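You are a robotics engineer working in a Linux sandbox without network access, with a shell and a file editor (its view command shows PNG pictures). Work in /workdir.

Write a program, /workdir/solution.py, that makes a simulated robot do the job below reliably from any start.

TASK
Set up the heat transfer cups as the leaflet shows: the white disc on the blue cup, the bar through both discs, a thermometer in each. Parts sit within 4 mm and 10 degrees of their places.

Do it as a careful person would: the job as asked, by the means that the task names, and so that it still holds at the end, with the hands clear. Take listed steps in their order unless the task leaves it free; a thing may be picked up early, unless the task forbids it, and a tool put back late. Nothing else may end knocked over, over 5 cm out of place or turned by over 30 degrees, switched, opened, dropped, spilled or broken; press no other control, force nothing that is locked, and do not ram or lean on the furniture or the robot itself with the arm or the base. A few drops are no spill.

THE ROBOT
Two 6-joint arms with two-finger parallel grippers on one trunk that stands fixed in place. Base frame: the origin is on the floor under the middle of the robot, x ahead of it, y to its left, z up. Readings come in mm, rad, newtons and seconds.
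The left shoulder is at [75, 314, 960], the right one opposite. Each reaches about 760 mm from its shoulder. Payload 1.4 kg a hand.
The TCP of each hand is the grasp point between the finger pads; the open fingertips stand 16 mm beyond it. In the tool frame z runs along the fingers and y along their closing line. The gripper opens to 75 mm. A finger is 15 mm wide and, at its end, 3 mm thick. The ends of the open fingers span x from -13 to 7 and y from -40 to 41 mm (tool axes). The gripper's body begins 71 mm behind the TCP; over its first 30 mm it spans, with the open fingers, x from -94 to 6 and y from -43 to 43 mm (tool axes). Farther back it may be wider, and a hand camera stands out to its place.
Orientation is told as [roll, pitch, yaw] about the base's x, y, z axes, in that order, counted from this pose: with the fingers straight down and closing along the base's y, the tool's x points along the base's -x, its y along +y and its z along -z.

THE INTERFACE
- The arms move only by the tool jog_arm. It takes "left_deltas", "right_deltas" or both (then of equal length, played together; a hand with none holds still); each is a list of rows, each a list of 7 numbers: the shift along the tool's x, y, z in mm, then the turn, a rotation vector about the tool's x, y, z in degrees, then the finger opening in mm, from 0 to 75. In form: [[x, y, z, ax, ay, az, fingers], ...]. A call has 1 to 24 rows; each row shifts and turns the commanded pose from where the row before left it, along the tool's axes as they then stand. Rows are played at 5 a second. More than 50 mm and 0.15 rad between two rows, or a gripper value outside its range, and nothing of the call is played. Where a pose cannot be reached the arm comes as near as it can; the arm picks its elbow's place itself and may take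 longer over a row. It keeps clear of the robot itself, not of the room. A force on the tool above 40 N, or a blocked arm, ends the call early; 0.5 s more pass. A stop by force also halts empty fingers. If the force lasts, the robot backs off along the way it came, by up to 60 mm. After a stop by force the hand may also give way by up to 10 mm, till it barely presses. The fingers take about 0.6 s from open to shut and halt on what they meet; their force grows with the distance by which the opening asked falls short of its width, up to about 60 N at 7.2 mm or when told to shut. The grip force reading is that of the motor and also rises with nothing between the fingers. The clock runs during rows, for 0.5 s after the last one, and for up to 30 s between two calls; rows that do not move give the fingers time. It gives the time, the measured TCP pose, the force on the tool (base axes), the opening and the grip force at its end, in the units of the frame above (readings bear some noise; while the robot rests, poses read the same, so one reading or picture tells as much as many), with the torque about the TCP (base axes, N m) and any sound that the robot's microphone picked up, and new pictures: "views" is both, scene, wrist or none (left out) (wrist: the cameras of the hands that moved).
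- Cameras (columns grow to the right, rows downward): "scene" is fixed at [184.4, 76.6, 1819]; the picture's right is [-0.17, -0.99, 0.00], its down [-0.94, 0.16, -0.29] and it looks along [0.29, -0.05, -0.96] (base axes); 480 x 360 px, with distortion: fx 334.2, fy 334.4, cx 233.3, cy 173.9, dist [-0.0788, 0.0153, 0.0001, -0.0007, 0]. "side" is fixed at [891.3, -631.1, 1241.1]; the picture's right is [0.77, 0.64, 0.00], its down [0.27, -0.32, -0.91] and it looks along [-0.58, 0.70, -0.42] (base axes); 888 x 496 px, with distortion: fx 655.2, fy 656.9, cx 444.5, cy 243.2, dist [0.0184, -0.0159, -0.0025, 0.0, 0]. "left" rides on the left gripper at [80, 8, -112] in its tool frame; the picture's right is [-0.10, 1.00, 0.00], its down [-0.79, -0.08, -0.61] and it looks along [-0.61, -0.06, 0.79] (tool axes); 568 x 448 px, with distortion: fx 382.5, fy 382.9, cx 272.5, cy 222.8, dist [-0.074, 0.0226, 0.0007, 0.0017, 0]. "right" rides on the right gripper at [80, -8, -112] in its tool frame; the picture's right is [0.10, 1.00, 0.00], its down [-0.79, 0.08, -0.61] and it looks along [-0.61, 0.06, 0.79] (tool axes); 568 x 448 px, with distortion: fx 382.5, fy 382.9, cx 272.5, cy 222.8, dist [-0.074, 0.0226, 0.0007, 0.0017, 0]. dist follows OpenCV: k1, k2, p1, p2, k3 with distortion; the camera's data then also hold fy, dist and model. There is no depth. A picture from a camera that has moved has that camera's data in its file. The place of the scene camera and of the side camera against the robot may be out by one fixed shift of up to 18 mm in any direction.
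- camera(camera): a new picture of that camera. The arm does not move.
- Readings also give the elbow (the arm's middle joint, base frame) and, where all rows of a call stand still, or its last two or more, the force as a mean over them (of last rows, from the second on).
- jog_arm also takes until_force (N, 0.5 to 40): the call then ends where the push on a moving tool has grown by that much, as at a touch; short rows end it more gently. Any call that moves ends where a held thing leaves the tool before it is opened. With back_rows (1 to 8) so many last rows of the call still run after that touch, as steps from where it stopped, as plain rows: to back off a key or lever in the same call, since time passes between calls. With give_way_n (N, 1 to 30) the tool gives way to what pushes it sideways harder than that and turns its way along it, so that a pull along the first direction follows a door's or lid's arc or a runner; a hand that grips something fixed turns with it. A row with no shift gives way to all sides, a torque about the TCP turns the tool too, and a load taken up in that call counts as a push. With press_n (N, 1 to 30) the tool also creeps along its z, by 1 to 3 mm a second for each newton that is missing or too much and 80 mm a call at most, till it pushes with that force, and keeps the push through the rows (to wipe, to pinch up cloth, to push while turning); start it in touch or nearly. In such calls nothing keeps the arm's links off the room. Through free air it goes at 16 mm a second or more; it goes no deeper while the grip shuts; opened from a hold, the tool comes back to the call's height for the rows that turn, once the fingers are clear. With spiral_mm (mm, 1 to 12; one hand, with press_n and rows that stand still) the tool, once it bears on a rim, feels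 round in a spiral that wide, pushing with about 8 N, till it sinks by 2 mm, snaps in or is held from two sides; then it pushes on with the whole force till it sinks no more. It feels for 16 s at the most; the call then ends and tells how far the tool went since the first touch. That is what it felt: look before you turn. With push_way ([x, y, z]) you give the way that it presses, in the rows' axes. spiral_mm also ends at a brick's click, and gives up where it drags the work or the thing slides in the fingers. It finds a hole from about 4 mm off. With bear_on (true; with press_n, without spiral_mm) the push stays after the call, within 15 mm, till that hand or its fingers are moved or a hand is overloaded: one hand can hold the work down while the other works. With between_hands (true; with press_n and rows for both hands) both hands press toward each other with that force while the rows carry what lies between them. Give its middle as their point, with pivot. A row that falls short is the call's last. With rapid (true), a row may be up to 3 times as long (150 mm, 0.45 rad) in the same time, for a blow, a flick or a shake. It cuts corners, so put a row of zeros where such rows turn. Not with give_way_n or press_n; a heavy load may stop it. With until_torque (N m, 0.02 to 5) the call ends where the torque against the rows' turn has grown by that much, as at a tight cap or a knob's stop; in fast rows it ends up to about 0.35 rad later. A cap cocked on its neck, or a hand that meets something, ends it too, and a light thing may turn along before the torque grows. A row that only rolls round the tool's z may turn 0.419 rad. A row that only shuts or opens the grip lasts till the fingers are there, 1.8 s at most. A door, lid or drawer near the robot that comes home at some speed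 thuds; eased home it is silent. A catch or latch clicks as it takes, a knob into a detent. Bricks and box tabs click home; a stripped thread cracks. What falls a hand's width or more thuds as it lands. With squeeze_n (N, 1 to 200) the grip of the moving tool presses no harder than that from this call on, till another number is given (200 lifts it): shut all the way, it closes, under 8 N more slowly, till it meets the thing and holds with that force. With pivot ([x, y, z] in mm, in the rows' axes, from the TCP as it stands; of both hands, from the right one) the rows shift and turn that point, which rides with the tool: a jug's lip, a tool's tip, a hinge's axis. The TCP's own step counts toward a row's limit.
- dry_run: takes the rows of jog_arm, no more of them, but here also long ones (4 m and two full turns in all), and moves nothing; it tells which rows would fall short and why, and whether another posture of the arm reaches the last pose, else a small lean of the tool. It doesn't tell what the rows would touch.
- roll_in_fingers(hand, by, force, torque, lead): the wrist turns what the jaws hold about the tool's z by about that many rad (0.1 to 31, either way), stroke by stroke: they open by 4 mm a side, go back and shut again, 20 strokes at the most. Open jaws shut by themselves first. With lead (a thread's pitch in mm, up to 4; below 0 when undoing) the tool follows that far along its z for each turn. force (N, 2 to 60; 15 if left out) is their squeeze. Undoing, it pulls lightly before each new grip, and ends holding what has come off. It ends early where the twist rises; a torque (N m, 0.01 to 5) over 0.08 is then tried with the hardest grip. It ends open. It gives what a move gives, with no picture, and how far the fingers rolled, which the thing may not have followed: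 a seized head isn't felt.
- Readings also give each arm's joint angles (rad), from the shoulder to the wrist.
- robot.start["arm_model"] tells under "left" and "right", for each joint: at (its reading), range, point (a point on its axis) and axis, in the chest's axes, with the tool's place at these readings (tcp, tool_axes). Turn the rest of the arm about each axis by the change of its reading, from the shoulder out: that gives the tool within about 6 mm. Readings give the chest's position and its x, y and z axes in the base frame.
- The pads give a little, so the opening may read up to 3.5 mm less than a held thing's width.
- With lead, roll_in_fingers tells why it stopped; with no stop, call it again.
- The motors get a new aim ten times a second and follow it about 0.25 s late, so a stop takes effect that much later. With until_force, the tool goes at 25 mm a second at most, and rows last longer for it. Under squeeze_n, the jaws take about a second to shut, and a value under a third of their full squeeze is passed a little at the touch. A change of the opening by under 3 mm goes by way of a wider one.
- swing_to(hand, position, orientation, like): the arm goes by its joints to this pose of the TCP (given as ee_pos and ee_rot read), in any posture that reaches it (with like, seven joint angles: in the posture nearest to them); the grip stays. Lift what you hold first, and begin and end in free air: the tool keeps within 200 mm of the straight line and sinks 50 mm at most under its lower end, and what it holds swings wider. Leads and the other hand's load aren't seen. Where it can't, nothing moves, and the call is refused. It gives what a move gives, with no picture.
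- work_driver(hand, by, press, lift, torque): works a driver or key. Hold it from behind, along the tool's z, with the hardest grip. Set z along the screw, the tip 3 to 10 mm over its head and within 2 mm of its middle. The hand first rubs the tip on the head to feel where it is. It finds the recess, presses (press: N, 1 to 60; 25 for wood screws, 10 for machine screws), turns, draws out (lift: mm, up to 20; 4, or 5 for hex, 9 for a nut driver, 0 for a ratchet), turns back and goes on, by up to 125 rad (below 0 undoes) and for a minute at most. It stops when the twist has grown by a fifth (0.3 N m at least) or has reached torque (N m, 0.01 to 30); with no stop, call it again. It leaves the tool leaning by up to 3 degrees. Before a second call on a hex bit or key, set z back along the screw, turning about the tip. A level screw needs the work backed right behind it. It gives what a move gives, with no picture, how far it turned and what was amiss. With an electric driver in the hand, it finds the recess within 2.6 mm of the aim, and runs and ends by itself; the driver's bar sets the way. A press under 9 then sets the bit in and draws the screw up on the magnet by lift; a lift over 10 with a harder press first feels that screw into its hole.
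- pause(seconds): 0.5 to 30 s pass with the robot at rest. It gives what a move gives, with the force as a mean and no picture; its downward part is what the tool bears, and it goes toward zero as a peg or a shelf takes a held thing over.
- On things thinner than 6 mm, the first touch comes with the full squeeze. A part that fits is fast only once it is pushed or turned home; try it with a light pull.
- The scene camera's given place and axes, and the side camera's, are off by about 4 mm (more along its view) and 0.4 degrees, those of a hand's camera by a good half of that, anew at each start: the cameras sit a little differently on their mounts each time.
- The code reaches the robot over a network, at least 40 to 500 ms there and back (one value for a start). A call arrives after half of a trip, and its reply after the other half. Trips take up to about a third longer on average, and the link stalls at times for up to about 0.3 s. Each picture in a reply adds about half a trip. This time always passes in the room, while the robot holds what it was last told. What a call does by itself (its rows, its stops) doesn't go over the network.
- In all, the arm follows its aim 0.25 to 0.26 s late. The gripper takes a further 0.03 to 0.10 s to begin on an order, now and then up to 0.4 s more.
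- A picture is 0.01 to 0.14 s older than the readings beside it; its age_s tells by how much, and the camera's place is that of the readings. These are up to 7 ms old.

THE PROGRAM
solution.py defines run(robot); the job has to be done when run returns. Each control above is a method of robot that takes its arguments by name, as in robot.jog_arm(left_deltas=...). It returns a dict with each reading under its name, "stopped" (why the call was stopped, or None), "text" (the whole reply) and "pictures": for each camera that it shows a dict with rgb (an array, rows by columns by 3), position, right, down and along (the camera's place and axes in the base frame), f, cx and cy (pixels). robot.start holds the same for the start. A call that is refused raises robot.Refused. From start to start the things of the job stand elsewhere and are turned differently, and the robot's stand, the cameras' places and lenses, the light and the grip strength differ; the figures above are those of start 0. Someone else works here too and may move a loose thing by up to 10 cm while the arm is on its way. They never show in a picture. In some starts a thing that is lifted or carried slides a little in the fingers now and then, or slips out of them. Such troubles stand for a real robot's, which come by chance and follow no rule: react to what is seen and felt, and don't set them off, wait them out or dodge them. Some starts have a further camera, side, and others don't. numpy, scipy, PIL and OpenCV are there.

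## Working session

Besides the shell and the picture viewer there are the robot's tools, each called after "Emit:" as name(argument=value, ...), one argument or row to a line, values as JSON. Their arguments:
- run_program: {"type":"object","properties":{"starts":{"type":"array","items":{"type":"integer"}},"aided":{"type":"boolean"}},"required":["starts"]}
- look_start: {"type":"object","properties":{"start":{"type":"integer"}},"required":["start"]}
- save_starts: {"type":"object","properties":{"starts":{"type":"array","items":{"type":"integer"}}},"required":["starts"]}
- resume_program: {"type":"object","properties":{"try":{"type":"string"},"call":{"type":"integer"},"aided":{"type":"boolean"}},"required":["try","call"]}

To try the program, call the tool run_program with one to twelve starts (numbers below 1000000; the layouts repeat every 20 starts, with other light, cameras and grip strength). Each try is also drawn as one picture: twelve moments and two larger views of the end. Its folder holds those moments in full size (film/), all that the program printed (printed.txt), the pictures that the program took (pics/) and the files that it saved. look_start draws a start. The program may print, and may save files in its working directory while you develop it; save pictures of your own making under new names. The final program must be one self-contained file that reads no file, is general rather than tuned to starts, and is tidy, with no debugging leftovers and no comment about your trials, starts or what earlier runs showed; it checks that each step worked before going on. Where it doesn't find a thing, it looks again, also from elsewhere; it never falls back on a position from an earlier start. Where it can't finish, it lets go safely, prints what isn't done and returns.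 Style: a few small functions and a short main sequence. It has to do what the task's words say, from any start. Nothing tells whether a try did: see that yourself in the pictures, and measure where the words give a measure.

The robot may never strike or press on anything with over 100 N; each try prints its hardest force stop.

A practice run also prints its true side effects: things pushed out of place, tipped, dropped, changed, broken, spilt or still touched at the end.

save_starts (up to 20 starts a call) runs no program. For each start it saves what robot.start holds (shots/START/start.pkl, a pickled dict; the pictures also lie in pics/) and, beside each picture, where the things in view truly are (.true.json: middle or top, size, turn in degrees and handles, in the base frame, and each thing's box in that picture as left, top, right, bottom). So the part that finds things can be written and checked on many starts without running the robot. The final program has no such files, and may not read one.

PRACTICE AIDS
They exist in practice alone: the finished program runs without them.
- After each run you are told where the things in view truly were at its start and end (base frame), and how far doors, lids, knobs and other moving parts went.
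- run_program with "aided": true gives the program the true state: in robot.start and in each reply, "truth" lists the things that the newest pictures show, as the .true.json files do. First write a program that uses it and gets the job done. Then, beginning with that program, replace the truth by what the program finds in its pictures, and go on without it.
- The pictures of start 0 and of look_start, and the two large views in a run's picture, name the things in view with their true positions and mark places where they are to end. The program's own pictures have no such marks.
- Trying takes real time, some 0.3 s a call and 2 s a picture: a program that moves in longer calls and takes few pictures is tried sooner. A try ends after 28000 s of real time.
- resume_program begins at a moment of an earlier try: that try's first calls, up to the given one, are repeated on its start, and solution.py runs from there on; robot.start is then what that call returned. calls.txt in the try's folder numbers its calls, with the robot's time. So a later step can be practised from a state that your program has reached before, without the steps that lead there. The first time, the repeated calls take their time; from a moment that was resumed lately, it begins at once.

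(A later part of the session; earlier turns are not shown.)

```bash
cd /workdir; cat src/j_plan.py src/c_parts.py src/g_room.py; cat devrun.py; cat chk.py
```

```text
# ---------------------------------------------------------------- choosing a grip

# For each part: the height at which it is held, how deep in the fingers, and the least and most opening with it.
HOLDS = {"sleeve": (48, 2, 55, 64), "white cup": (68, 10, 44, 53), "blue cup": (68, 10, 44, 53), "white disc": (15, 10, 52.5, 62),
         "black disc": (15, 10, 52.5, 62), "bar": (119, 4, 15, 30), "thermometer": (187, 2, 3.5, 11)}
YAWS, PITCHES = np.arange(0, 360, 6) * DEG, np.r_[-88:0:8, 0:90:4] * DEG
BAR_LEANS = np.array([(pitch, roll) for pitch in range(-48, 49, 8) for roll in range(-90, 91, 6)]) * DEG
OTHER_HOLDS = {"bar": [], "thermometer": [pose(place=-55 * Z), pose(place=-105 * Z)]}
STANDOFF, HOVER = 45, 22
# A thermometer that goes from hand to hand is first taken this much lower down; the cost of that for each pitch.
LOW_GRIP, PASSING = pose(place=-92 * Z), 1.5 + ((PITCHES[:, None] / DEG - 76) / 2) ** 2


def grips(kind, place):
    """The ways to hold a part that has this pose, as tool poses in its frame and their costs; the second axis runs round it."""
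    height, depth = HOLDS[kind][:2]
    if kind == "bar":
        yaws, (pitches, rolls) = np.array([0, np.pi]), BAR_LEANS.T[..., None]
        costs = (pitches / 0.6) ** 2 + (rolls / 0.5) ** 2 + short_of(-np.abs(rolls), -1.05, 0.1) * (not has_toppled(place))
    else:
        yaws, pitches, rolls = YAWS, PITCHES[:, None], 0.0
        costs = ((pitches - 0.28) / 0.5) ** 2
    tools, costs = pose(hand_turn(yaws, pitches, rolls), height * Z) @ pose(place=(3, 0, -depth)), costs + 0 * yaws
    if not has_toppled(place):
        return tools @ pose(place=-6 * (kind == "thermometer") * np.sin(pitches[..., None]) ** 20 * Z), costs
    others = OTHER_HOLDS.get(kind, [end_over_end(kind)])
    tools, costs = np.vstack([change @ tools for change in [np.eye(4), *others]]), np.vstack([costs] + [costs + 10] * len(others))
    placed = place @ tools
    tips = apply(placed, patch((-13, 7), (-open_width(kind) / 2, open_width(kind) / 2), 16))[..., 2].min(-1)
    back = np.maximum(TABLE + 0.5 - tips, 0) / np.maximum(-placed[..., 2, 2], 0.1)
    fit = depth + back < 15
    return tools @ pose(place=-(fit * back)[..., None] * Z), np.where(fit, costs / 4 + short_of(-back, -8, 1.5), np.inf)


def open_width(kind):
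    return min(75, HOLDS[kind][3] + 22)


def effort(bench, arm, part, place, tools, rise, obstacles=()):
    """The cost of each way to hold a part at a place, to rise with it and to leave it."""
    tools = place @ tools
    angles = inverse(arm.side, np.array([tools, tools @ pose(place=-STANDOFF * Z), shifted(tools, rise * Z)]))
    costs = strain(angles - arm.offsets).max(0)
    fit = np.isfinite(costs)
    own = moved_solids(place, SOLIDS[part.kind][:2 if part.kind == "bar" else 0])
    balls, solids = balls_of(arm.side, open_width(part.kind)), np.concatenate([bench.world.solids(but=[part, *bench.arms]), own, *obstacles])
    tips = balls[:, 4] < 15
    gaps = np.minimum(clearance(arm.side, angles[:, fit], balls[~tips], solids), 4 * clearance(arm.side, angles[:, fit], balls[tips], solids)).min(0)
    costs[fit] += np.where(gaps > -2, short_of(gaps, 24, 10) + short_of(gaps, 9, 2), np.inf)
    return costs


def leaving_room(arm, part, tool):
    """The solids of an arm that lets go of a part with this tool pose and draws back."""
    postures = inverse(arm.side, np.array([tool, tool @ pose(place=-STANDOFF * Z)]))
    return [arm_solids(arm.side, angles, open_width(part.kind)) for angles in postures if np.isfinite(angles).all()]


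def rise_of(part):
    """How far a part is lifted to come clear of what it stands in."""
    rim = part.parent.point(HEIGHTS[part.parent.kind] * Z)[2] if part.parent else TABLE
    return 12 + max(rim - part.point()[2], 50 if has_toppled(part.pose()) else 10)


def seat_effort(bench, arm, part, seat, tools):
    seat.spin = 0.0
    return effort(bench, arm, part, seat.pose(), tools, seat.depth + HOVER + 5)


def free_spots(bench, part):
    """Empty spots on the table, within the area that the kit took up; the handiest come first."""
    pairs = np.array(bench.places)[bench.world.rng.integers(len(bench.places), size=(300, 2))]
    spots = pairs[:, 0] + bench.world.rng.random((300, 1)) * (pairs[:, 1] - pairs[:, 0])
    gaps = np.min([distance(spots + height * Z, bench.world.solids(but=[part, *bench.arms])) for height in (15, 90)], axis=0)
    return sorted(spots[gaps > 62, :2], key=lambda point: np.linalg.norm(point - (380, 0)))[:60:6]


def standing_stops(bench, part):
    """Empty places where a part can stand for a while."""
    if part.kind not in PLAY:
        return [Seat([(bench.table, (*place, 0))], 0) for place in free_spots(bench, part)]
    holes = [Seat([(disc, HOLE)], CUP_FLOOR) for disc in bench.seats if "disc" in disc.kind]
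    stops = bench.racks[:1] if part.kind == "bar" else bench.racks[1:] + holes
    return [stop for stop in stops if all(thing.kind != part.kind for thing in bench.around(stop.pose()[:3, 3], 12) if thing in bench.seats)]


def lying_stops(bench, part):
    """Places where a toppled part can be laid down, to be taken again another way."""
    places, solids = [part.point(MIDDLES[part.kind])[:2]] + free_spots(bench, part)[::2], bench.world.solids(but=[part, *bench.arms])
    stops = [Seat([(bench.table, (*place, 0))], 0, posture=posture) for place in places for posture in lying(part.kind, 45)]
    return [stop for stop in stops if distance(apply(stop.pose(), skin(SHAPES[part.kind])), solids).min() > 15]


def plan_move(bench, part, seat, spurned):
    """The arm and grip that take a part to its seat, to a stop on the way or (None) to the other hand: (arm, grip, seat)."""
    def takings(tools):
        total = np.array([effort(bench, arm, part, part.pose(), tools, rise_of(part) + 5) for arm in bench.arms])
        for arm, approach in spurned:
            total[bench.arms.index(arm)] += 6 * np.maximum((part.pose() @ tools)[..., :3, 2] @ approach, 0) ** 30
        return total

    def efforts(place, tools):
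        return np.array([seat_effort(bench, arm, part, place, tools) for arm in bench.arms])

    def spun(cost):
        return cost if seat.facing else cost.min(2, keepdims=True)

    def least():
        return min(options, key=lambda option: option[0].min())

    toppled, (tools, costs) = has_toppled(part.pose()), grips(part.kind, part.pose())
    taking, seating = costs + takings(tools), spun(efforts(seat, tools))
    options, onward = [(taking + seating, seat, 0)], seating
    if part.kind == "thermometer" and not toppled:
        options.append((PASSING + takings(LOW_GRIP @ tools) + (costs + seating).min((1, 2), keepdims=True)[::-1], None, 0))
    for stop in standing_stops(bench, part) if least()[0].min() > 6 else ():
        there = efforts(stop, tools)
        for steps in range(0, len(YAWS), 2) if seat.facing else [0]:
            turned = np.roll(there, -steps, 2)
            rest = spun(turned) + 5 + (0 if toppled else (costs + turned + seating).min())
            options.append((taking + rest, stop, steps))
            onward = np.minimum(onward, rest)
    for stop in lying_stops(bench, part) if toppled and least()[0].min() > 20 else ():
        regrips, recosts = grips(part.kind, stop.pose())
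        options.append((taking + spun(efforts(stop, tools)) + 10 + (recosts + efforts(stop, regrips) + onward).min(), stop, 0))
    total, target, steps = least()
    if not np.isfinite(total.min()):
        raise Trouble("the %s is out of reach" % part.kind)
    if seat.facing and target is not seat:
        target.facing = bench.table, YAWS[steps]
    hand, *way = np.unravel_index(total.argmin(), total.shape)
    dev("plan", part, bench.arms[hand], tools[tuple(way)], total.min(), target is seat or target and False)
    return bench.arms[hand], (tools if target else LOW_GRIP @ tools)[tuple(way)], target


def second_grip(bench, giver, part, seat, place):
    """The cost and the grip with which the other hand best takes over a part that is held out at a place."""
    taker, (tools, costs) = bench.other(giver), grips(part.kind, place)
    costs += effort(bench, taker, part, place, tools, 0, leaving_room(giver, part, place @ inv(part.local)))
    costs += seat_effort(bench, taker, part, seat, tools).min(1, keepdims=True)
    return costs.min(), tools[np.unravel_index(costs.argmin(), costs.shape)]


def choose_offer(bench, giver, part, seat):
    """The pose over an empty spot in which a held part is best held out to the other hand."""
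    yaw = -np.sign(BASES[giver.side][1]) * np.pi / 2 - np.arctan2(part.local[2, 1], part.local[2, 0])
    places = [upright(*spot, TABLE + 50, yaw) for spot in free_spots(bench, part)]
    costs = [effort(bench, giver, part, place, inv(part.local)[None], 0)[0] + second_grip(bench, giver, part, seat, place)[0]
             for place in places]
    if min(costs, default=np.inf) > 20:
        raise Trouble("the hands find no place to meet")
    dev("offer", costs)
    return places[np.argmin(costs)]


def choose_spin(bench, arm, part, seat):
    """Picks the turn about the upright in which a held part is best put down; gives its cost."""
    spins = np.radians([0] if seat.facing else [0, 180] if part.kind == "bar" else range(0, 360, 5))
    tools = upright(0, 0, 0, spins) @ inv(part.local)
    costs = seat_effort(bench, arm, part, seat, tools)
    costs += np.nan_to_num(inverse(arm.side, seat.pose() @ tools)[:, 4:] ** 2).sum(1)
    seat.spin = spins[costs.argmin()]
    return costs.min()


# ---------------------------------------------------------------- the kit, each thing from the middle of its foot

WELLS = np.array([(-55, 0, 24), (55, 0, 24)])
SLOT, HOLE = np.array([9, 0, 19]), np.array([-10, 0, 19])
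LEG, BLOCK_HOLE, RACK_FLOOR, CUP_FLOOR = 46, 32, 8, 82.6


def disc_shape(look, crease):
    return [Tube(7.85 * Z, 19 * Z, 28.9, look, ((None, look), (look, None, crease)), 0.15),
            Tube(1.3 * Z, 7.85 * Z, 19.7, None, ((None, ANY), ())), Mouth(SLOT, (3.2, 8.75), 0.7), Mouth(HOLE, 3.8, 0.7)]


def bar_shape():
    bend = Box((18.5, -8, -3.5), (23.5, 8, 3.5), ANY, caps=())
    side = [Box((LEG - 2.5, -8, 0), (LEG + 2.5, 8, 97.7), ANY, caps=(-Z,))]
    side += [Placed(bend, pose(about(Y, -angle * DEG), (LEG - 21, 0, 97.7))) for angle in (10, 30, 50)]
    wrapping = Tube(-30 * X, 30 * X, 13.3, ANY, ((ANY, ANY), (ANY, ANY)), 0.8)
    return ([Placed(piece, upright(0, 0, 0, yaw)) for piece in side for yaw in (0, np.pi)]
            + [Placed(wrapping, pose(np.diag([1, 1, 0.74]), 118.7 * Z))])


SHAPES = {
    "holder": [Box((-110, -48.15, 2.7), (110, 48.15, 24), WOOD, LIGHT)] + [Mouth(well, 30.75, 2) for well in WELLS],
    "sleeve": [Tube(0 * Z, 60 * Z, 30.05, ANY, ((None, ANY), (ANY, None, LIGHT))), Mouth(60 * Z, 25.6, 0)],
    "white cup": [Tube(0 * Z, 75 * Z, 24.6, LIGHT, ((None, LIGHT), (ANY, None, ANY)), 0.15), Mouth(75 * Z, 21.1, 0.8)],
    "blue cup": [Tube(0 * Z, 75 * Z, 24.6, BLUE, ((None, BLUE), (BLUE,)), 0.15), Mouth(75 * Z, 22.2, 0, WOOD)],
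    "white disc": disc_shape(LIGHT, LIGHT),
    "black disc": disc_shape(DARK, None),
    "bar": bar_shape(),
    "thermometer": [Tube(10 * Z, 199 * Z, 3.65, ANY, ((), (ANY, ANY))), Tube(0 * Z, 10 * Z, 2.5, WOOD, ((WOOD, WOOD), ())),
                    Tube(151 * Z, 161 * Z, 7.3, DARK, ((DARK, DARK), (DARK, DARK)))],
    "stand": [Box((-62, -28, 0), (62, 28, 29.6), WOOD, LIGHT)],
    "block": [Box((-28, -55, 0), (28, 55, 44.7), WOOD, LIGHT)],
    "leaflet": [Sheet([(-210, -96, 2), (210, -96, 2), (210, 94, 265), (-210, 94, 265)], LIGHT)],
}


# ---------------------------------------------------------------- the room that an arm needs

# Balls that fill an arm, as link, x, y, z and radius; those of a finger are counted from its pad.
ARM_BALLS = np.array([(1, 0, 0, 150, 36), (1, 0, 0, 205, 38), (1, 0, 0, 264, 48)]
                     + [(2, x, 0, 60, 42) for x in (0, 60, 120, 180, 245)]
                     + [(3, 35, 0, 15, 42), (3, 74, 0, 55, 48), (4, 10, 0, 0, 42), (6, 45, 0, -120, 13)])
CAMERA_BALLS = {"left": (6, 89, 9, -124, 19), "right": (6, 89, -9, -124, 19)}
PALM_BALLS = np.array([(6, -44, 0, -120, 40)] + [(6, x, y, -84, 25) for x in (-74, -44, -14) for y in (-32, 0, 32)])
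FINGER_BALLS = np.array([(6, -9, 2, 12, 4), (6, 3, 2, 12, 4), (6, -8, 3, 1, 7), (6, 2, 3, 1, 7), (6, -6, 6, -15, 14),
                         (6, -10, 10, -36, 19), (6, -35, 8, -48, 18), (6, -8, 12, -60, 19), (6, -55, 8, -60, 17), (6, -82, 6, -62, 14)])
STAND_SOLIDS = solids_of([Box((-140, -435, 780), (166, 435, 858)), Tube((-60, 0, 850), (-60, 0, 1800), 35)]
                         + [Tube(base - 110 * Z, base + 35 * Z, 45) for base in BASES.values()])
BALL_FACES = unit(np.array([n for n in np.indices((3, 3, 3)).reshape(3, -1).T - 1.0 if 1 <= n @ n <= 2]))


def skin(parts):
    """Points spread over the outside of a thing."""
    halves = [np.split(part.corners, 2) for part in parts if part.corners is not None]
    return np.vstack([np.linspace(low, high, 2 + int(np.linalg.norm(high[0] - low[0]) / 30))[:, ::1 + len(low) // 8].reshape(-1, 3)
                      for low, high in halves])


def balls_of(side, opening, load=()):
    """The balls of a whole arm; load: points of what it holds, in the tool's frame."""
    fingers = [(FINGER_BALLS + (0, 0, opening / 2, 0, 0)) * (1, 1, sign, 1, 1) for sign in (1, -1)]
    return np.vstack([ARM_BALLS, CAMERA_BALLS[side], PALM_BALLS, *fingers] + [(6, *point, 0) for point in load])


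def ball_centres(side, angles, balls):
    frames = np.stack(links(side, angles), -3)[..., balls[:, 0].astype(int), :3, :]
    return np.einsum("...bij,bj->...bi", frames[..., :3], balls[:, 1:4]) + frames[..., 3]


def arm_solids(side, angles, opening):
    balls = np.vstack([ARM_BALLS, CAMERA_BALLS[side]])
    reach = ball_centres(side, angles, balls) @ BALL_FACES.T + balls[:, 4:]
    planes = np.dstack([np.broadcast_to(BALL_FACES, reach.shape + (3,)), -reach])
    return np.concatenate([moved_solids(forward(side, angles), hand_solids(opening)), planes])


def distance(points, solids):
    """How far points are at least from the nearest of the solids."""
    columns = np.c_[points.reshape(-1, 3), np.ones(points.size // 3)].T.astype(np.float32)
    gaps = np.full(columns.shape[1], 1e3, np.float32)
    for solid in solids.astype(np.float32):
        np.minimum(gaps, (solid @ columns).max(0), out=gaps)
    return gaps.reshape(points.shape[:-1])


def clearance(side, angles, balls, solids):
    """The least gap between the arm and the table or the solids, for each posture."""
    centres = ball_centres(side, angles, balls)
    return (np.minimum(distance(centres, solids), centres[..., 2] - TABLE) - balls[:, 4]).min(-1)


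def short_of(value, enough, scale):
    return (np.maximum(enough - value, 0) / scale) ** 2


def strain(angles):
    """A cost that grows near the joints' limits and is infinite beyond them."""
    room, elbow = slack(angles), np.nan_to_num(angles[..., 2])
    cost = short_of(room, 0.4, 0.2) + short_of(room, 0.16, 0.04) + short_of(elbow, 1, 0.4) + short_of(elbow, 0.65, 0.08) + short_of(-elbow, -2.3, 0.2)
    return np.where(room > 0.04, cost, np.inf)


def bent_paths(start, goal, bends, count):
    """Joint paths with two arches added to the straight one; they are slow at both ends."""
    share = (1 - np.cos(np.linspace(0, np.pi, count)))[:, None] / 2
    arch = np.sin(np.pi * share) ** 0.8
    return start + share * (goal - start) + arch * ((1 - share) * bends[..., None, 0, :] + share * bends[..., None, 1, :])


def find_path(side, start, goal, balls, solids, load, rng):
    """A short joint path that keeps well clear, and a load upright and low, by narrowing down random arches; None if none is found."""
    mean, sigma = np.zeros((2, 6)), np.array([0.25, 0.35, 0.35, 0.35, 0.25, 0.25]) * np.ones((2, 1))
    least = min(20, clearance(side, np.array([start, goal]), balls, solids).min()) - 4
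    best, margin = mean, min(0.06, slack(start), slack(goal)) - 1e-6
    for turn in range(15):
        bends = np.concatenate([[best], mean + sigma * rng.normal(size=(50 if turn else 0, 2, 6))])
        paths = bent_paths(start, goal, bends, 22)
        gaps = clearance(side, paths, balls, solids)
        steps = np.linalg.norm(np.diff(paths, axis=1) * (400, 450, 350, 200, 200, 100), axis=2)
        squeeze = short_of(gaps, 45, 12) + 50 * np.maximum(margin - slack(paths), 0)
        if load:
            places = forward(side, paths) @ load.local
            squeeze += np.minimum(120 * (1 - places[..., 2, 2]), 8) + (places[..., 2, 3] - TABLE) / 60
        costs = (steps * (1 + squeeze[:, 1:] + squeeze[:, :-1])).sum(1) + 200 * np.maximum(least + 3 - gaps, 0).sum(1)
        order = costs.argsort()
        best = bends[order[0]]
        if turn:
            mean, sigma = bends[order[:8]].mean(0), 0.4 * sigma + 0.6 * bends[order[:8]].std(0)
        path = bent_paths(start, goal, best, 60)
        done = turn > 10 or not load
        if done and clearance(side, path, balls, solids).min() >= (least if turn > 2 else 40) and slack(path).min() >= margin:
            return bent_paths(start, goal, best, 4 + int(steps[order[0]].sum() / 22))[1:]
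"""development wrapper: logging, overlays, checkpoints"""
import sys,os,pickle,time,traceback
os.environ['OMP_NUM_THREADS']=os.environ['OPENBLAS_NUM_THREADS']='1'
import core
from core import *
from dbg import draw,KIND
cv2.setNumThreads(1)
np.set_printoptions(precision=1,suppress=True,linewidth=170)
LOG=open('log.txt','w',buffering=1)
def say(*a): print(*a,file=LOG)
S=dict(calls=0,n=0,ms=[],t=0,truth=None,trims=[])
class Spy:
    def __init__(s,r): s.r=r; s.start=r.start; s.Refused=r.Refused
    def __getattr__(s,k):
        f=getattr(s.r,k)
        def g(**kw):
            S['calls']+=1; r=f(**kw); S['t']=r.get('time',S['t'])
            if r.get('truth'): S['truth']=r['truth']
            ex=[l for l in r['text'].split('\n') if l and not l.startswith(('left','right','chest','time','truth'))]
            if (ex and k!='camera' and not r['pictures']) or r.get('stopped') or 'sound' in r['text']: say('  TEXT',S['calls'],r.get('stopped'),ex)
            return r
        return g
class P(pickle.Pickler):
    def persistent_id(s,o): return 'robot' if isinstance(o,Spy) else None
def save(name,obj):
    with open(name,'wb') as f: P(f).dump(obj)
def load(name,robot=None):
    class U(pickle.Unpickler):
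        def persistent_load(s,p): return robot
    return U(open(name,'rb')).load()
def rel(part,seat):
    D=inv(seat.pose())@part.pose(); return f'xyz {(part.pose()-seat.pose())[:3,3]} rot {rotvec(D)/DEG}'
def short(k): return k[:2]+k[-3:-2] if ' ' in k else k[:3]
def desc(m): return ('' if m.ok else 'NO')+f'[{m.worth():.2f} s{m.surprise:.0f}] '+','.join(f'{short(t.kind)} {s/max(n,1):.2f}/{n:.0f}' for t,s,n in zip(m.things,m.scores,m.counts) if n>11)
def stack():
    T=S['truth']; h=[x for x in T if 'holder' in x['name']]
    if h: S['h']=h[0]
    h=S.get('h')
    if not h: return ''
    c=np.array(h['centre'][:2]); u=np.array([np.cos(h['yaw']*DEG),np.sin(h['yaw']*DEG)]); o=[]
    for x in T:
        k=KIND.get(x['name']); d=np.array(x['centre'][:2])-c
        if k in HOLDS and np.linalg.norm(d)<75:
            sg=np.sign(d@u); e=d-sg*u*{'bar':0,'thermometer':65}.get(k,55); o.append((0 if k=='bar' else sg,x['centre'][2],f"{short(k)}{'-0+'[int(sg)+1]} {e[0]:.1f},{e[1]:.1f}"+(f" t{(x['yaw']-h['yaw']+90)%180-90:.0f}" if 'disc' in k or k=='bar' else '')))
    return f"h {c} {h['yaw']} | "+'; '.join(x[2] for x in sorted(o))
def dev(t,*a):
    if t=='hit': return
    if t=='trim': S['trims'].append(np.linalg.norm(a[1])); return
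    if S['trims'] and t not in('fit','match','miss'): say('   trim',np.array(S['trims'])); S['trims']=[]
    if t=='fit': a[0].debug=a[1:]
    elif t in('match','miss'): a[0].ok=t=='match'; S['ms'].append(a[0])
    elif t=='picture':
        b,pic=a; S['n']+=1; ms=[m for m in S['ms'] if m.counts.sum()>11]; S['ms']=[]
        cv2.imwrite(f'o{S["n"]:03d}.jpg',draw(pic,ms,2)[::-1,::-1] if pic.camera.parent else draw(pic,ms,2,True),[1,88])
        say(f'pic {S["n"]} c{S["calls"]} t{S["t"]:.0f}',getattr(pic.camera.parent,'side','scene'),' | '.join(map(desc,ms)))
    elif t=='slot': say(f'pic  slot {a[0].kind} {a[1]/DEG:.0f} {a[2]:.2f}/{a[3]:.2f}')
    elif t=='label': say('pic  label',a[0],len(a[1]),np.median(a[1],0) if len(a[1]) else '')
    elif t=='plan':
        part,arm,g,c,direct=a; say(f'PLAN {part.kind} {part.point()} yaw {yaw_of(part.pose())/DEG:.0f} {arm.side} pitch {np.degrees(np.arccos(-g[2,2])):.0f} cost {c:.1f}', 'direct' if direct else 'RELAY')
    elif t=='grip':
        arm,part=a; say(f'  grip c{S["calls"]} opening {arm.opening} force',arm.reply[arm.side+'_gripper_force'],'point',apply(inv(arm.pose())@part.pose(),HOLDS[part.kind][0]*Z[None])[0])
    elif t=='hover':
        b,arm,part,seat=a; say(f'  hover c{S["calls"]}',rel(part,seat),f'sd {doubt_of(b,part,seat):.2f} point',apply(part.local,HOLDS[part.kind][0]*Z[None])[0])
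    elif t=='lower':
        arm,part,seat,h=a; say(f'    lower {h:.1f}',rel(part,seat),'F',np.array(arm.reply[arm.side+'_contact_force']))
    elif t=='placed':
        say('PLACED',a[1].kind,rel(a[1],a[2]),'at',a[1].point())
        if S['truth']: say('   truth',[(x['centre'],x['foot_top_z'],x['yaw'],x.get('tilt')) for x in S['truth'] if KIND.get(x['name'])==a[1].kind])
        if S['truth']: say('   stack',stack())
    elif t=='trial': pass
    elif t=='seek':
        tr=a[1]; say('  seek',a[0].kind,*[f'{e:.0f} {apply(p,MIDDLES[a[0].kind][None])[0]} az {np.degrees(np.arctan2(p[1,2],p[0,2])):.0f} tilt {tilt_of(p)/DEG:.0f};' for e,p in tr[:1]+[x for x in tr if x[1][:3,2]@tr[0][1][:3,2]<.9][:1]+[a[2]]])
        if S['truth']: say('   truth',[(x['centre'],x['yaw'],x.get('tilt')) for x in S['truth'] if KIND.get(x['name'])==a[0].kind])
    elif t=='before': save(f'b{S["n"]+1:03d}.pkl',(a[0],a[1].camera,a[2]))
    elif t=='trouble': say('TROUBLE',f'c{S["calls"]}',*a,'@',[f'{f.name}:{f.lineno}' for f in traceback.extract_tb(a[0].__traceback__)][1:])
    else: say(' ',t,*a)
core.dev=dev
DROPS=set()
_travel=Arm.travel
def travel(self,goal):
    if self.load and S.get('step') in DROPS:
        DROPS.discard(S['step']); rng=np.random.default_rng(S['calls'])
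        path=find_path(self.side,self.angles(),goal,self.balls(),self.world.solids(but=[self,self.load]),self.load if S['step']>3 else None,self.world.rng); k=min(int(rng.integers(4,12)),len(path)-4)
        self.follow(path[:k],rest=0); self.grip=75.; say('DROP',self.load.kind,self.load.point(),'after call',S['calls']); self.follow(path[k:k+3],rest=0); self.fingers(75)
        raise Trouble('test drop')
    _travel(self,goal)
Arm.travel=travel
def run(robot,resume=None,until=99,drops=(),order=None):
    DROPS.update(drops)
    spy=Spy(robot); t0=time.time(); bench=None
    try:
        if resume: bench,steps,first,S['calls']=load(resume,spy)
        else:
            bench=Bench(spy); get_bearings(bench); steps=steps_of(bench); first=0
            say('FOUND',*[f'{short(t.kind)} {t.point()[:2]} {yaw_of(t.pose())/DEG:.0f};' for t in bench.things])
        for i in range(first,min(until,len(steps))):
            save(f'step{i}.pkl',(bench,steps,i,S['calls'])); say(f'=== STEP {i} after call {S["calls"]} t {S["t"]:.0f} real {time.time()-t0:.0f}')
            S['step']=i; fit_part(bench,*steps[i])
        clear_hands(bench)
        print('done')
    except Exception as e:
        say(traceback.format_exc()); print('FAILED',repr(e)); save('fail.pkl',bench); clear_hands(bench)
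    print(f'real {time.time()-t0:.0f} cpu {time.process_time():.0f}')
"""stdin lines: name hx hy yaw | sle sle | whc | bli(x y yaw) | blc | whi(x y yaw) | bar(x y yaw) | the the"""
import sys,numpy as np
def check(l):
    n,*v=l.split(); v=list(map(float,v)); h=np.array(v[:2]); yaw=v[2]; a=np.radians(yaw); u=np.array([np.cos(a),np.sin(a)])
    e=lambda i,d: np.linalg.norm(np.array(v[i:i+2])-h-d*u); b=lambda i,d: min(e(i,d),e(i,-d)); w=lambda x,p: (x+p/2)%p-p/2
    r=dict(s1=b(3,55),wc=e(5,-55),bd=e(7,-55),s2=b(10,55),bc=e(12,55),wd=e(14,55),bar=e(17,0),t1=b(20,65),t2=b(22,65))
    print(n,' '.join(f'{k} {x:.1f}' for k,x in r.items()),'| turn',w(v[9]-yaw,360),w(v[16]-yaw-180,360),w(v[19]-yaw,180),'| MAX %.1f'%max(r.values()))
for l in sys.stdin:
    if l.strip(): check(l)
```

```bash
cd /workdir; for d in runs/021_start*; do echo "## $d"; grep -E 'PLAN|stack' $d/log.txt | cut -c1-230 | sed 's/PLAN \([a-z ]*\) \[.*\] yaw [-0-9]* /PLAN \1 /' | paste -sd' ' | sed 's/PLAN/\nPLAN/g' | cut -c1-290; done | head -150
```

```text
## runs/021_start120

PLAN sleeve left pitch 20 cost 0.0 direct    stack h [501. 102.] -46.0 | sle+ -1.2,0.6 
PLAN sleeve left pitch 16 cost 0.0 direct    stack h [501. 102.] -46.0 | sle- -0.8,0.4; sle+ -1.2,0.6 
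PLAN blue cup right pitch 36 cost 0.7 direct    stack h [501. 102.] -46.0 | sle- -0.8,0.4; sle+ -1.2,-0.4; blc+ -1.2,-0.4 
PLAN white cup left pitch 20 cost 0.0 direct    stack h [501. 102.] -46.0 | sle- -0.8,0.4; whc- -0.8,1.4; sle+ -1.2,-0.4; blc+ -1.2,-0.4 
PLAN white disc right pitch 16 cost 5.1 RELAY 
PLAN white disc left pitch 24 cost 0.1 direct    stack h [501. 102.] -46.0 | sle- -0.8,0.4; whc- -0.8,1.4; sle+ -1.2,-0.4; blc+ -0.2,-0.4; whi+ -1.2,0.6 t-1 
PLAN black disc left pitch 16 cost 0.0 direct    stack h [501. 102.] -46.0 | sle- -0.8,0.4; whc- -1.8,0.4; bli- -1.8,-0.6 t0; sle+ -1.2,-0.4; blc+ -0.2,-0.4; whi+ -1.2,0.6 t-1 
PLAN bar right pitch 51 cost 3.3 direct    stack h [501. 102.] -46.0 | sle- -0.8,-0.6; whc- -0.8,-0.6; bli- -1.8,-1.6 t-1; bar+ -1.0,-1.0 t0; sle+ -1.2,0.6; blc+ -1.2,-0.4; whi+ -1.2,-0.4 t0 
PLAN thermometer right pitch 68 cost 3.4 direct    stack h [501. 102.] -46.0 | sle- -0.8,-0.6; whc- -0.8,-0.6; bli- -1.8,-1.6 t-1; bar+ -1.0,-1.0 t0; sle+ -1.2,-0.4; blc+ -1.2,-0.4; whi+ -1.2,-1.4 t-2; the+ -1.2,-2.2 
PLAN thermometer right pitch 88 cost 6.8 direct    stack h [501. 102.] -46.0 | sle- -0.8,-0.6; whc- -0.8,-0.6; bli- -1.8,-0.6 t0; the- -1.8,-1.8; bar+ -1.0,-1.0 t0; sle+ -1.2,-0.4; blc+ -1.2,-0.4; whi+ -1.2,-1.4 t-2; the+ -1.2,-2.2
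## runs/021_start127

PLAN sleeve left pitch 48 cost 1.3 direct    stack h [546. -57.] 155.0 | sle- -0.8,-0.8 
PLAN sleeve left pitch 24 cost 0.1 direct    stack h [546. -57.] 155.0 | sle- -0.8,-0.8; sle+ -1.2,-1.2 
PLAN white cup left pitch 48 cost 1.4 direct    stack h [546. -57.] 155.0 | sle- -1.8,0.2; whc- -1.8,0.2; sle+ -1.2,-1.2 
PLAN blue cup right pitch 20 cost 0.0 direct    stack h [546. -57.] 155.0 | sle- -1.8,0.2; whc- -1.8,0.2; sle+ -1.2,-1.2; blc+ -2.2,-1.2 
PLAN black disc left pitch 16 cost 5.3 RELAY 
PLAN black disc right pitch 32 cost 0.3 direct    stack h [546. -57.] 155.0 | sle- -1.8,0.2; whc- -1.8,0.2; bli- -2.8,-0.8 t1; sle+ -1.2,-1.2; blc+ -2.2,-1.2 
PLAN white disc right pitch 44 cost 34.6 direct    stack h [546. -57.] 155.0 | sle- -1.8,0.2; whc- -1.8,0.2; bli- -2.8,-0.8 t1; sle+ -1.2,-1.2; blc+ -2.2,-2.2; whi+ -1.2,-2.2 t0 
PLAN bar right pitch 30 cost 1.0 direct    stack h [546. -57.] 155.0 | sle- -0.8,0.2; whc- -0.8,-0.8; bli- -0.8,-0.8 t3; bar+ -1.0,-2.0 t0; sle+ -2.2,-1.2; blc+ -1.2,-1.2; whi+ -1.2,-2.2 t0 
PLAN thermometer right pitch 48 cost 1.6 direct    stack h [546. -57.] 155.0 | sle- -0.8,-0.8; whc- -0.8,-0.8; bli- -0.8,0.2 t6; the- -0.9,0.5; bar+ -1.0,-2.0 t1; sle+ -2.2,-1.2; blc+ -1.2,-1.2; whi+ -1.2,-2.2 t0 
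PLAN thermometer right pitch 36 cost 0.5 direct    stack h [546. -57.] 155.0 | sle- -0.8,-0.8; whc- -0.8,-0.8; bli- -1.8,0.2 t3; the- -2.9,0.5; bar+ -2.0,-1.0 t1; sle+ -1.2,-1.2; blc+ -1.2,-2.2; whi+ -2.2,-2.2 t2; the+ -3.1,-3.5
## runs/021_start128

PLAN sleeve left pitch 16 cost 0.0 direct    stack h [485. 343.] -90.0 | sle- -1.0,0.0 
PLAN sleeve left pitch 8 cost 1.1 direct    stack h [485. 343.] -90.0 | sle- -2.0,0.0; sle+ -1.0,0.0 
PLAN white cup left pitch 16 cost 0.0 direct    stack h [485. 343.] -90.0 | sle- -1.0,0.0; whc- -2.0,0.0; sle+ -1.0,0.0 
PLAN blue cup right pitch 20 cost 5.1 RELAY 
PLAN blue cup left pitch 16 cost 0.0 direct    stack h [485. 343.] -90.0 | sle- -1.0,0.0; whc- -2.0,0.0; sle+ -1.0,0.0; blc+ -2.0,0.0 
PLAN black disc left pitch 16 cost 0.0 direct    stack h [485. 343.] -90.0 | sle- -1.0,-1.0; whc- -2.0,-1.0; bli- -3.0,0.0 t0; sle+ -1.0,0.0; blc+ -2.0,0.0 
PLAN white disc right pitch 20 cost 5.0 RELAY 
PLAN white disc left pitch 16 cost 0.0 direct    stack h [485. 343.] -90.0 | sle- -1.0,-1.0; whc- -2.0,-1.0; bli- -3.0,0.0 t0; sle+ -1.0,-1.0; blc+ -1.0,-1.0; whi+ -1.0,-2.0 t0 
PLAN bar left pitch 29 cost 1.2 direct    stack h [485. 343.] -90.0 | sle- -1.0,-1.0; whc- -2.0,-1.0; bli- -2.0,-1.0 t0; bar- -2.0,0.0 t0; sle+ -1.0,0.0; blc+ -1.0,-1.0; whi+ -2.0,-1.0 t1 
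PLAN thermometer right pitch 76 cost 3.2 RELAY    stack h [485. 343.] -90.0 | sle- -1.0,-1.0; whc- -1.0,-1.0; bli- -1.0,0.0 t-1; the- -2.0,0.0; bar- -2.0,0.0 t-1; sle+ -1.0,0.0; blc+ -1.0,-1.0; whi+ -2.0,-1.0 t1 
PLAN thermometer right pitch 76 cost 3.2 RELAY    stack h [485. 343.] -90.0 | sle- -1.0,-1.0; whc- -1.0,-1.0; bli- -1.0,0.0 t-1; the- -2.0,0.0; bar+ -2.0,-1.0 t-1; sle+ -1.0,0.0; blc+ -2.0,-1.0; whi+ -2.0,0.0 t2; the+ -3.0,0.0
## runs/021_start135

PLAN sleeve left pitch 16 cost 0.1 direct    stack h [515. 154.] 124.0 | sle+ -1.2,0.4 
PLAN sleeve left pitch 20 cost 0.9 direct    stack h [515. 154.] 124.0 | sle- -0.8,0.6; sle+ -1.2,0.4 
PLAN blue cup right pitch 48 cost 1.6 direct    stack h [515. 154.] 124.0 | sle- -0.8,0.6; sle+ -1.2,0.4; blc+ -1.2,1.4 
PLAN white cup left pitch 24 cost 0.1 direct    stack h [515. 154.] 124.0 | sle- -0.8,0.6; whc- -1.8,0.6; sle+ -1.2,0.4; blc+ -1.2,1.4 
PLAN white disc right pitch 16 cost 5.1 RELAY 
PLAN white disc left pitch 16 cost 0.0 direct    stack h [515. 154.] 124.0 | sle- -0.8,0.6; whc- -1.8,0.6; sle+ -1.2,0.4; blc+ -1.2,0.4; whi+ -1.2,1.4 t0 
PLAN black disc left pitch 24 cost 0.2 direct    stack h [515. 154.] 124.0 | sle- -0.8,0.6; whc- -1.8,0.6; bli- -2.8,-0.4 t0; sle+ -1.2,0.4; blc+ -1.2,0.4; whi+ -1.2,1.4 t0 
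PLAN bar left pitch 33 cost 1.2 direct    stack h [515. 154.] 124.0 | sle- -0.8,0.6; whc- -0.8,1.6; bli- 0.2,1.6 t-2; bar+ 0.0,2.0 t1; sle+ -1.2,0.4; blc+ -1.2,1.4; whi+ -0.2,1.4 t2 
PLAN thermometer right pitch 64 cost 3.1 direct    stack h [515. 154.] 124.0 | sle- -0.8,0.6; whc- -0.8,1.6; bli- 0.2,1.6 t-2; bar+ 0.0,2.0 t1; sle+ -1.2,0.4; blc+ -1.2,1.4; whi+ -1.2,1.4 t3    stack h [515. 154.] 124.0 | sle- -0.8,0.6; whc- -0.8,1.6; bli- 0.2,1.6 t-2; bar+ 0.0,2.0 t1; sle
PLAN thermometer right pitch 64 cost 3.1 direct    stack h [515. 154.] 124.0 | sle- -0.8,0.6; whc- 0.2,0.6; bli- 0.2,0.6 t-1; bar0 0.0,0.0 t2; sle+ -1.2,-0.6; blc+ -2.2,-0.6; whi+ -2.2,-0.6 t6; the+ -2.7,-1.9    stack h [515. 154.] 124.0 | sle- -0.8,0.6; whc- 0.2,0.6; bli- 0.2,0.6 t-1; bar
PLAN thermometer right pitch 60 cost 2.5 direct    stack h [515. 154.] 124.0 | sle- 0.2,1.6; whc- 0.2,2.6; bli- 0.2,2.6 t-2; the- -0.3,1.9; bar+ -1.0,1.0 t2; sle+ -1.2,-0.6; blc+ -2.2,-0.6; whi+ -2.2,-0.6 t4; the+ -3.7,-0.9
## runs/021_start136

PLAN sleeve left pitch 16 cost 0.0 direct    stack h [333. -21.] -176.0 | sle- -0.9,-0.8 
PLAN sleeve right pitch 16 cost 0.0 direct    stack h [333. -21.] -176.0 | sle- -0.9,-0.8; sle+ -0.1,-1.2 
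PLAN white cup left pitch 16 cost 0.0 direct    stack h [333. -21.] -176.0 | sle- 0.1,0.2; whc- -0.9,1.2; sle+ -0.1,-1.2 
PLAN blue cup right pitch 16 cost 0.0 direct    stack h [333. -21.] -176.0 | sle- 0.1,0.2; whc- -0.9,1.2; sle+ -0.1,-1.2; blc+ -0.1,-2.2 
PLAN black disc left pitch 32 cost 0.5 direct    stack h [333. -21.] -176.0 | sle- 0.1,0.2; whc- -0.9,1.2; bli- -0.9,1.2 t1; sle+ -0.1,-1.2; blc+ -0.1,-2.2 
PLAN white disc right pitch 16 cost 3.2 direct 
PLAN white disc right pitch 16 cost 3.4 direct    stack h [333. -21.] -176.0 | sle- 0.1,0.2; whc- -0.9,1.2; bli- -0.9,1.2 t1; sle+ -0.1,-1.2; blc+ -0.1,-2.2; whi+ -0.1,-2.2 t0 
PLAN bar right pitch 14 cost 0.7 direct    stack h [333. -21.] -176.0 | sle- 0.1,-0.8; whc- -0.9,-1.8; bli- -0.9,-1.8 t2; bar+ -1.0,-3.0 t0; sle+ -0.1,-1.2; blc+ -1.1,-2.2; whi+ -1.1,-2.2 t0 
PLAN thermometer right pitch 32 cost 0.3 direct    stack h [333. -21.] -176.0 | sle- 0.1,-0.8; whc- -0.9,-1.8; bli- -1.9,-1.8 t2; the- -1.8,-2.5; bar+ -1.0,-3.0 t0; sle+ -0.1,-1.2; blc+ -1.1,-2.2; whi+ -1.1,-2.2 t0 
PLAN thermometer right pitch 40 cost 0.7 direct    stack h [333. -21.] -176.0 | sle- 0.1,-0.8; whc- -0.9,-1.8; bli- -1.9,-1.8 t2; the- -1.8,-2.5; bar+ -1.0,-2.0 t0; sle+ -0.1,-1.2; blc+ -1.1,-1.2; whi+ -1.1,-1.2 t-3; the+ -2.2,-2.5
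## runs/021_start140

PLAN sleeve left pitch 20 cost 0.1 direct    stack h [501. 102.] -46.0 | sle+ -0.2,1.6 
PLAN sleeve left pitch 16 cost 0.0 direct    stack h [501. 102.] -46.0 | sle- -0.8,1.4; sle+ -0.2,1.6 
PLAN blue cup right pitch 40 cost 0.7 direct    stack h [501. 102.] -46.0 | sle- -0.8,1.4; sle+ -1.2,0.6; blc+ -1.2,-0.4 
PLAN white cup left pitch 20 cost 0.0 direct    stack h [501. 102.] -46.0 | sle- -1.8,0.4; whc- -1.8,0.4; sle+ -1.2,0.6; blc+ -1.2,-0.4 
PLAN white disc right pitch 16 cost 5.1 RELAY 
PLAN white disc left pitch 24 cost 0.1 direct    stack h [501. 102.] -46.0 | sle- -1.8,0.4; whc- -1.8,0.4; sle+ -1.2,0.6; blc+ -1.2,-0.4; whi+ -1.2,-0.4 t0 
PLAN black disc left pitch 16 cost 0.0 direct    stack h [501. 102.] -46.0 | sle- -1.8,0.4; whc- -1.8,0.4; bli- -1.8,-0.6 t0; sle+ -1.2,0.6; blc+ -1.2,-0.4; whi+ -1.2,-0.4 t0 
PLAN bar right pitch 52 cost 3.5 direct    stack h [501. 102.] -46.0 | sle- -1.8,0.4; whc- -1.8,0.4; bli- -0.8,0.4 t0; bar0 0.0,0.0 t0; sle+ -1.2,0.6; blc+ -1.2,0.6; whi+ -1.2,0.6 t0 
PLAN thermometer right pitch 68 cost 3.4 direct    stack h [501. 102.] -46.0 | sle- -1.8,0.4; whc- -1.8,0.4; bli- -0.8,-0.6 t0; bar+ 0.0,-1.0 t0; sle+ -0.2,-0.4; blc+ -1.2,-0.4; whi+ -1.2,-0.4 t1; the+ -1.2,-1.2 
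PLAN thermometer right pitch 88 cost 7.1 direct
## runs/021_start148

PLAN sleeve left pitch 16 cost 0.0 direct    stack h [485. 343.] -90.0 | sle- -1.0,0.0 
PLAN sleeve left pitch 8 cost 1.2 direct    stack h [485. 343.] -90.0 | sle- -1.0,0.0; sle+ -1.0,1.0 
PLAN white cup left pitch 16 cost 0.0 direct    stack h [485. 343.] -90.0 | sle- -2.0,1.0; whc- -2.0,1.0; sle+ -1.0,1.0 
PLAN blue cup right pitch 20 cost 5.1 RELAY 
PLAN blue cup left pitch 16 cost 0.0 direct    stack h [485. 343.] -90.0 | sle- -2.0,1.0; whc- -2.0,1.0; sle+ -1.0,1.0; blc+ -2.0,1.0 
PLAN black disc left pitch 16 cost 0.0 direct    stack h [485. 343.] -90.0 | sle- -2.0,0.0; whc- -2.0,0.0; bli- -2.0,-1.0 t0; sle+ -1.0,1.0; blc+ -2.0,1.0 
PLAN white disc right pitch 20 cost 5.0 RELAY 
PLAN white disc left pitch 16 cost 0.0 direct    stack h [485. 343.] -90.0 | sle- -2.0,0.0; whc- -2.0,0.0; bli- -2.0,-1.0 t0; sle+ -1.0,0.0; blc+ -2.0,-1.0; whi+ -2.0,-1.0 t0 
PLAN bar left pitch 29 cost 1.2 direct    stack h [485. 343.] -90.0 | sle- -1.0,-1.0; whc- -2.0,-1.0; bli- -2.0,-1.0 t0; bar- -2.0,0.0 t0; sle+ -1.0,0.0; blc+ -2.0,-1.0; whi+ -3.0,-1.0 t0 
PLAN thermometer right pitch 76 cost 3.2 RELAY    stack h [485. 343.] -90.0 | sle- -1.0,0.0; whc- -1.0,0.0; bli- -1.0,1.0 t0; the- -2.0,0.0; bar- -1.0,0.0 t0; sle+ -1.0,0.0; blc+ -2.0,-1.0; whi+ -2.0,0.0 t0 
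PLAN thermometer right pitch 76 cost 3.2 RELAY    stack h [485. 343.] -90.0 | sle- -1.0,0.0; whc- -1.0,0.0; bli- -1.0,0.0 t0; the- -2.0,-1.0; bar+ -1.0,-1.0 t-1; sle+ -1.0,0.0; blc+ -2.0,-1.0; whi+ -2.0,0.0 t1; the+ -3.0,0.0
## runs/021_start155

PLAN sleeve left pitch 20 cost 0.1 direct    stack h [515. 154.] 124.0 | sle+ -1.2,0.4 
PLAN sleeve right pitch 44 cost 1.0 direct    stack h [515. 154.] 124.0 | sle- -0.8,-0.4; sle+ -1.2,0.4 
PLAN blue cup right pitch 48 cost 1.5 direct    stack h [515. 154.] 124.0 | sle- -0.8,-0.4; sle+ -1.2,-0.6; blc+ -0.2,-1.6 
PLAN white cup left pitch 24 cost 0.1 direct    stack h [515. 154.] 124.0 | sle- -0.8,0.6; whc- -1.8,0.6; sle+ -1.2,-0.6; blc+ -0.2,-1.6 
PLAN white disc left pitch 48 cost 4.9 direct    stack h [515. 154.] 124.0 | sle- -0.8,0.6; whc- -1.8,0.6; sle+ -1.2,-0.6; blc+ -0.2,-1.6; whi+ 0.8,-1.6 t1 
PLAN black disc left pitch 24 cost 0.2 direct    stack h [515. 154.] 124.0 | sle- -0.8,-0.4; whc- -1.8,-0.4; bli- -2.8,-1.4 t0; sle+ -1.2,-0.6; blc+ -0.2,-1.6; whi+ 0.8,-1.6 t1 
PLAN bar left pitch 33 cost 1.2 direct    stack h [515. 154.] 124.0 | sle- -0.8,-0.4; whc- -1.8,-1.4; bli- -1.8,-0.4 t1; bar+ -2.0,0.0 t0; sle+ -1.2,-0.6; blc+ -1.2,-0.6; whi+ -1.2,-0.6 t-2 
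PLAN thermometer right pitch 64 cost 3.0 direct    stack h [515. 154.] 124.0 | sle- -0.8,-0.4; whc- -0.8,0.6; bli- -1.8,0.6 t1; the- -2.3,-0.1; bar+ -2.0,0.0 t1; sle+ -1.2,-0.6; blc+ -2.2,-1.6; whi+ -3.2,-1.6 t2 
PLAN thermometer left pitch 40 cost 0.7 direct    stack h [515. 154.] 124.0 | sle- 0.2,-0.4; whc- 1.2,-0.4; bli- 1.2,0.6 t2; bar+ -1.0,0.0 t2; sle+ -1.2,-0.6; blc+ -2.2,-0.6; whi+ -3.2,-0.6 t1; the+ -4.7,-0.9 
PLAN thermometer right pitch 60 cost 2.4 direct    stack h [515. 154.] 124.0 | sle- -0.8,-0.4; whc- -0.8,-1.4; bli- -1.8,-2.4 t-4; bar+ -2.0,-1.0 t0; sle+ -1.2,-0.6; blc+ -2.2,-0.6; whi+ -2.2,-1.6 t0; the+ -3.7,-1.9    stack h [515. 154.] 124.0 | sle- -0.8,-0.4; whc- -0.8,-1.4; bli- -1.8,-
PLAN thermometer right pitch 60 cost 2.4 direct    stack h [515. 154.] 124.0 | sle- 0.2,0.6; whc- 0.2,0.6; bli- 0.2,-0.4 t1; the- -0.3,0.9; bar+ -1.0,0.0 t1; sle+ -1.2,-0.6; blc+ -2.2,-0.6; whi+ -2.2,-1.6 t0; the+ -3.7,-1.9
## runs/021_start168

PLAN sleeve left pitch 16 cost 0.0 direct    stack h [485. 343.] -90.0 | sle- 0.0,0.0 
PLAN sleeve left pitch 8 cost 1.2 direct    stack h [485. 343.] -90.0 | sle- 0.0,0.0; sle+ -1.0,0.0 
PLAN white cup left pitch 16 cost 0.0 direct    stack h [485. 343.] -90.0 | sle- -1.0,0.0; whc- -2.0,0.0; sle+ -1.0,0.0 
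PLAN blue cup right pitch 20 cost 5.1 RELAY 
PLAN blue cup left pitch 16 cost 0.0 direct    stack h [485. 343.] -90.0 | sle- -1.0,0.0; whc- -2.0,0.0; sle+ -1.0,0.0; blc+ -2.0,0.0 
PLAN black disc left pitch 16 cost 0.0 direct    stack h [485. 343.] -90.0 | sle- -1.0,0.0; whc- -2.0,0.0; bli- -2.0,-1.0 t0; sle+ -1.0,0.0; blc+ -2.0,0.0 
PLAN white disc right pitch 20 cost 5.0 RELAY 
PLAN white disc left pitch 16 cost 0.0 direct    stack h [485. 343.] -90.0 | sle- -1.0,0.0; whc- -2.0,0.0; bli- -2.0,-1.0 t0; sle+ -1.0,0.0; blc+ -2.0,0.0; whi+ -2.0,0.0 t0 
PLAN bar left pitch 29 cost 1.2 direct    stack h [485. 343.] -90.0 | sle- -1.0,-1.0; whc- -2.0,-1.0; bli- -2.0,-1.0 t0; bar- -2.0,0.0 t0; sle+ -1.0,0.0; blc+ -2.0,0.0; whi+ -2.0,0.0 t0 
PLAN thermometer right pitch 76 cost 3.2 RELAY    stack h [485. 343.] -90.0 | sle- -1.0,0.0; whc- -1.0,1.0; bli- -1.0,1.0 t-3; the- -2.0,1.0; bar- -1.0,1.0 t0; sle+ -1.0,0.0; blc+ -2.0,0.0; whi+ -2.0,0.0 t0 
PLAN thermometer right pitch 76 cost 3.2 RELAY    stack h [485. 343.] -90.0 | sle- -1.0,0.0; whc- -1.0,1.0; bli- -1.0,1.0 t-2; the- -2.0,1.0; bar- -1.0,1.0 t-1; sle+ -1.0,0.0; blc+ -2.0,0.0; whi+ -2.0,1.0 t0; the+ -3.0,1.0
## runs/021_start188

PLAN sleeve left pitch 16 cost 0.0 direct    stack h [485. 343.] -90.0 | sle- -1.0,0.0 
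PLAN sleeve left pitch 8 cost 1.2 direct    stack h [485. 343.] -90.0 | sle- -1.0,0.0; sle+ -1.0,1.0 
PLAN white cup left pitch 16 cost 0.0 direct    stack h [485. 343.] -90.0 | sle- -1.0,0.0; whc- -2.0,0.0; sle+ -1.0,1.0 
PLAN blue cup right pitch 20 cost 5.2 RELAY 
PLAN blue cup left pitch 16 cost 0.0 direct    stack h [485. 343.] -90.0 | sle- -1.0,0.0; whc- -2.0,0.0; sle+ -1.0,1.0; blc+ -2.0,1.0 
PLAN black disc left pitch 16 cost 0.0 direct    stack h [485. 343.] -90.0 | sle- -1.0,0.0; whc- -1.0,0.0; bli- -2.0,0.0 t0; sle+ -1.0,1.0; blc+ -2.0,1.0 
PLAN white disc right pitch 20 cost 5.0 RELAY 
PLAN white disc left pitch 16 cost 0.0 direct    stack h [485. 343.] -90.0 | sle- -1.0,0.0; whc- -1.0,0.0; bli- -2.0,0.0 t0; sle+ -1.0,0.0; blc+ -2.0,1.0; whi+ -2.0,1.0 t0 
PLAN bar left pitch 29 cost 1.2 direct    stack h [485. 343.] -90.0 | sle- -1.0,0.0; whc- -2.0,0.0; bli- -2.0,0.0 t-1; bar- -3.0,1.0 t0; sle+ -1.0,0.0; blc+ -2.0,0.0; whi+ -2.0,0.0 t2 
PLAN thermometer right pitch 76 cost 3.2 RELAY    stack h [485. 343.] -90.0 | sle- -1.0,0.0; whc- -2.0,0.0; bli- -2.0,1.0 t-5; the- -2.0,2.0; bar- -4.0,1.0 t0; sle+ -1.0,0.0; blc+ -2.0,0.0; whi+ -3.0,0.0 t2 
PLAN thermometer right pitch 76 cost 3.2 RELAY    stack h [485. 343.] -90.0 | sle- -1.0,0.0; whc- -2.0,0.0; bli- -2.0,0.0 t-5; the- -2.0,1.0; bar- -3.0,1.0 t0; sle+ -1.0,0.0; blc+ -2.0,0.0; whi+ -2.0,1.0 t3; the+ -3.0,1.0
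## runs/021_start208

PLAN sleeve left pitch 16 cost 0.0 direct    stack h [485. 343.] -90.0 | sle- -2.0,0.0 
PLAN sleeve left pitch 8 cost 1.1 direct    stack h [485. 343.] -90.0 | sle- -2.0,0.0; sle+ -0.0,0.0 
PLAN white cup left pitch 16 cost 0.0 direct    stack h [485. 343.] -90.0 | sle- -1.0,1.0; whc- -2.0,1.0; sle+ -0.0,0.0 
PLAN blue cup right pitch 20 cost 5.1 RELAY 
PLAN blue cup left pitch 16 cost 0.0 direct    stack h [485. 343.] -90.0 | sle- -1.0,1.0; whc- -2.0,1.0; sle+ -1.0,1.0; blc+ -1.0,1.0 
PLAN black disc left pitch 16 cost 0.0 direct    stack h [485. 343.] -90.0 | sle- -2.0,1.0; whc- -2.0,1.0; bli- -2.0,2.0 t0; sle+ -1.0,1.0; blc+ -1.0,1.0 
PLAN white disc right pitch 20 cost 5.0 RELAY 
PLAN white disc left pitch 16 cost 0.0 direct    stack h [485. 343.] -90.0 | sle- -2.0,1.0; whc- -2.0,1.0; bli- -2.0,2.0 t0; sle+ -1.0,1.0; blc+ -2.0,0.0; whi+ -2.0,0.0 t0 
PLAN bar left pitch 29 cost 1.2 direct    stack h [485. 343.] -90.0 | sle- -2.0,0.0; whc- -2.0,0.0; bli- -2.0,1.0 t-1; bar- -3.0,2.0 t0; sle+ -1.0,0.0; blc+ -2.0,0.0; whi+ -2.0,1.0 t0 
PLAN thermometer right pitch 76 cost 3.2 RELAY    stack h [485. 343.] -90.0 | sle- -2.0,0.0; whc- -2.0,0.0; bli- -2.0,1.0 t-5; the- -2.0,1.0; bar- -3.0,1.0 t0; sle+ -1.0,0.0; blc+ -2.0,0.0; whi+ -2.0,1.0 t0 
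PLAN thermometer right pitch 76 cost 3.2 RELAY    stack h [485. 343.] -90.0 | sle- -2.0,0.0; whc- -2.0,0.0; bli- -2.0,1.0 t-5; the- -2.0,1.0; bar- -3.0,1.0 t0; sle+ -1.0,0.0; blc+ -2.0,0.0; whi+ -2.0,0.0 t4; the+ -2.0,1.0
## runs/021_start228

PLAN sleeve left pitch 16 cost 0.0 direct    stack h [485. 343.] -90.0 | sle- -1.0,0.0 
PLAN sleeve left pitch 8 cost 1.2 direct    stack h [485. 343.] -90.0 | sle- -1.0,0.0; sle+ -1.0,0.0 
PLAN white cup left pitch 16 cost 0.0 direct    stack h [485. 343.] -90.0 | sle- -1.0,1.0; whc- -2.0,1.0; sle+ -1.0,0.0 
PLAN blue cup right pitch 20 cost 5.1 RELAY 
PLAN blue cup left pitch 16 cost 0.0 direct 
PLAN blue cup left pitch 56 cost 2.1 direct    stack h [485. 343.] -90.0 | sle- -1.0,1.0; whc- -2.0,1.0; sle+ -1.0,0.0; blc+ -1.0,1.0 
PLAN black disc left pitch 16 cost 0.0 direct 
PLAN black disc left pitch 16 cost 0.7 direct    stack h [485. 343.] -90.0 | sle- -1.0,1.0; whc- -2.0,0.0; bli- -2.0,0.0 t1; sle+ -1.0,0.0; blc+ -1.0,1.0 
PLAN white disc right pitch 20 cost 5.0 RELAY 
```

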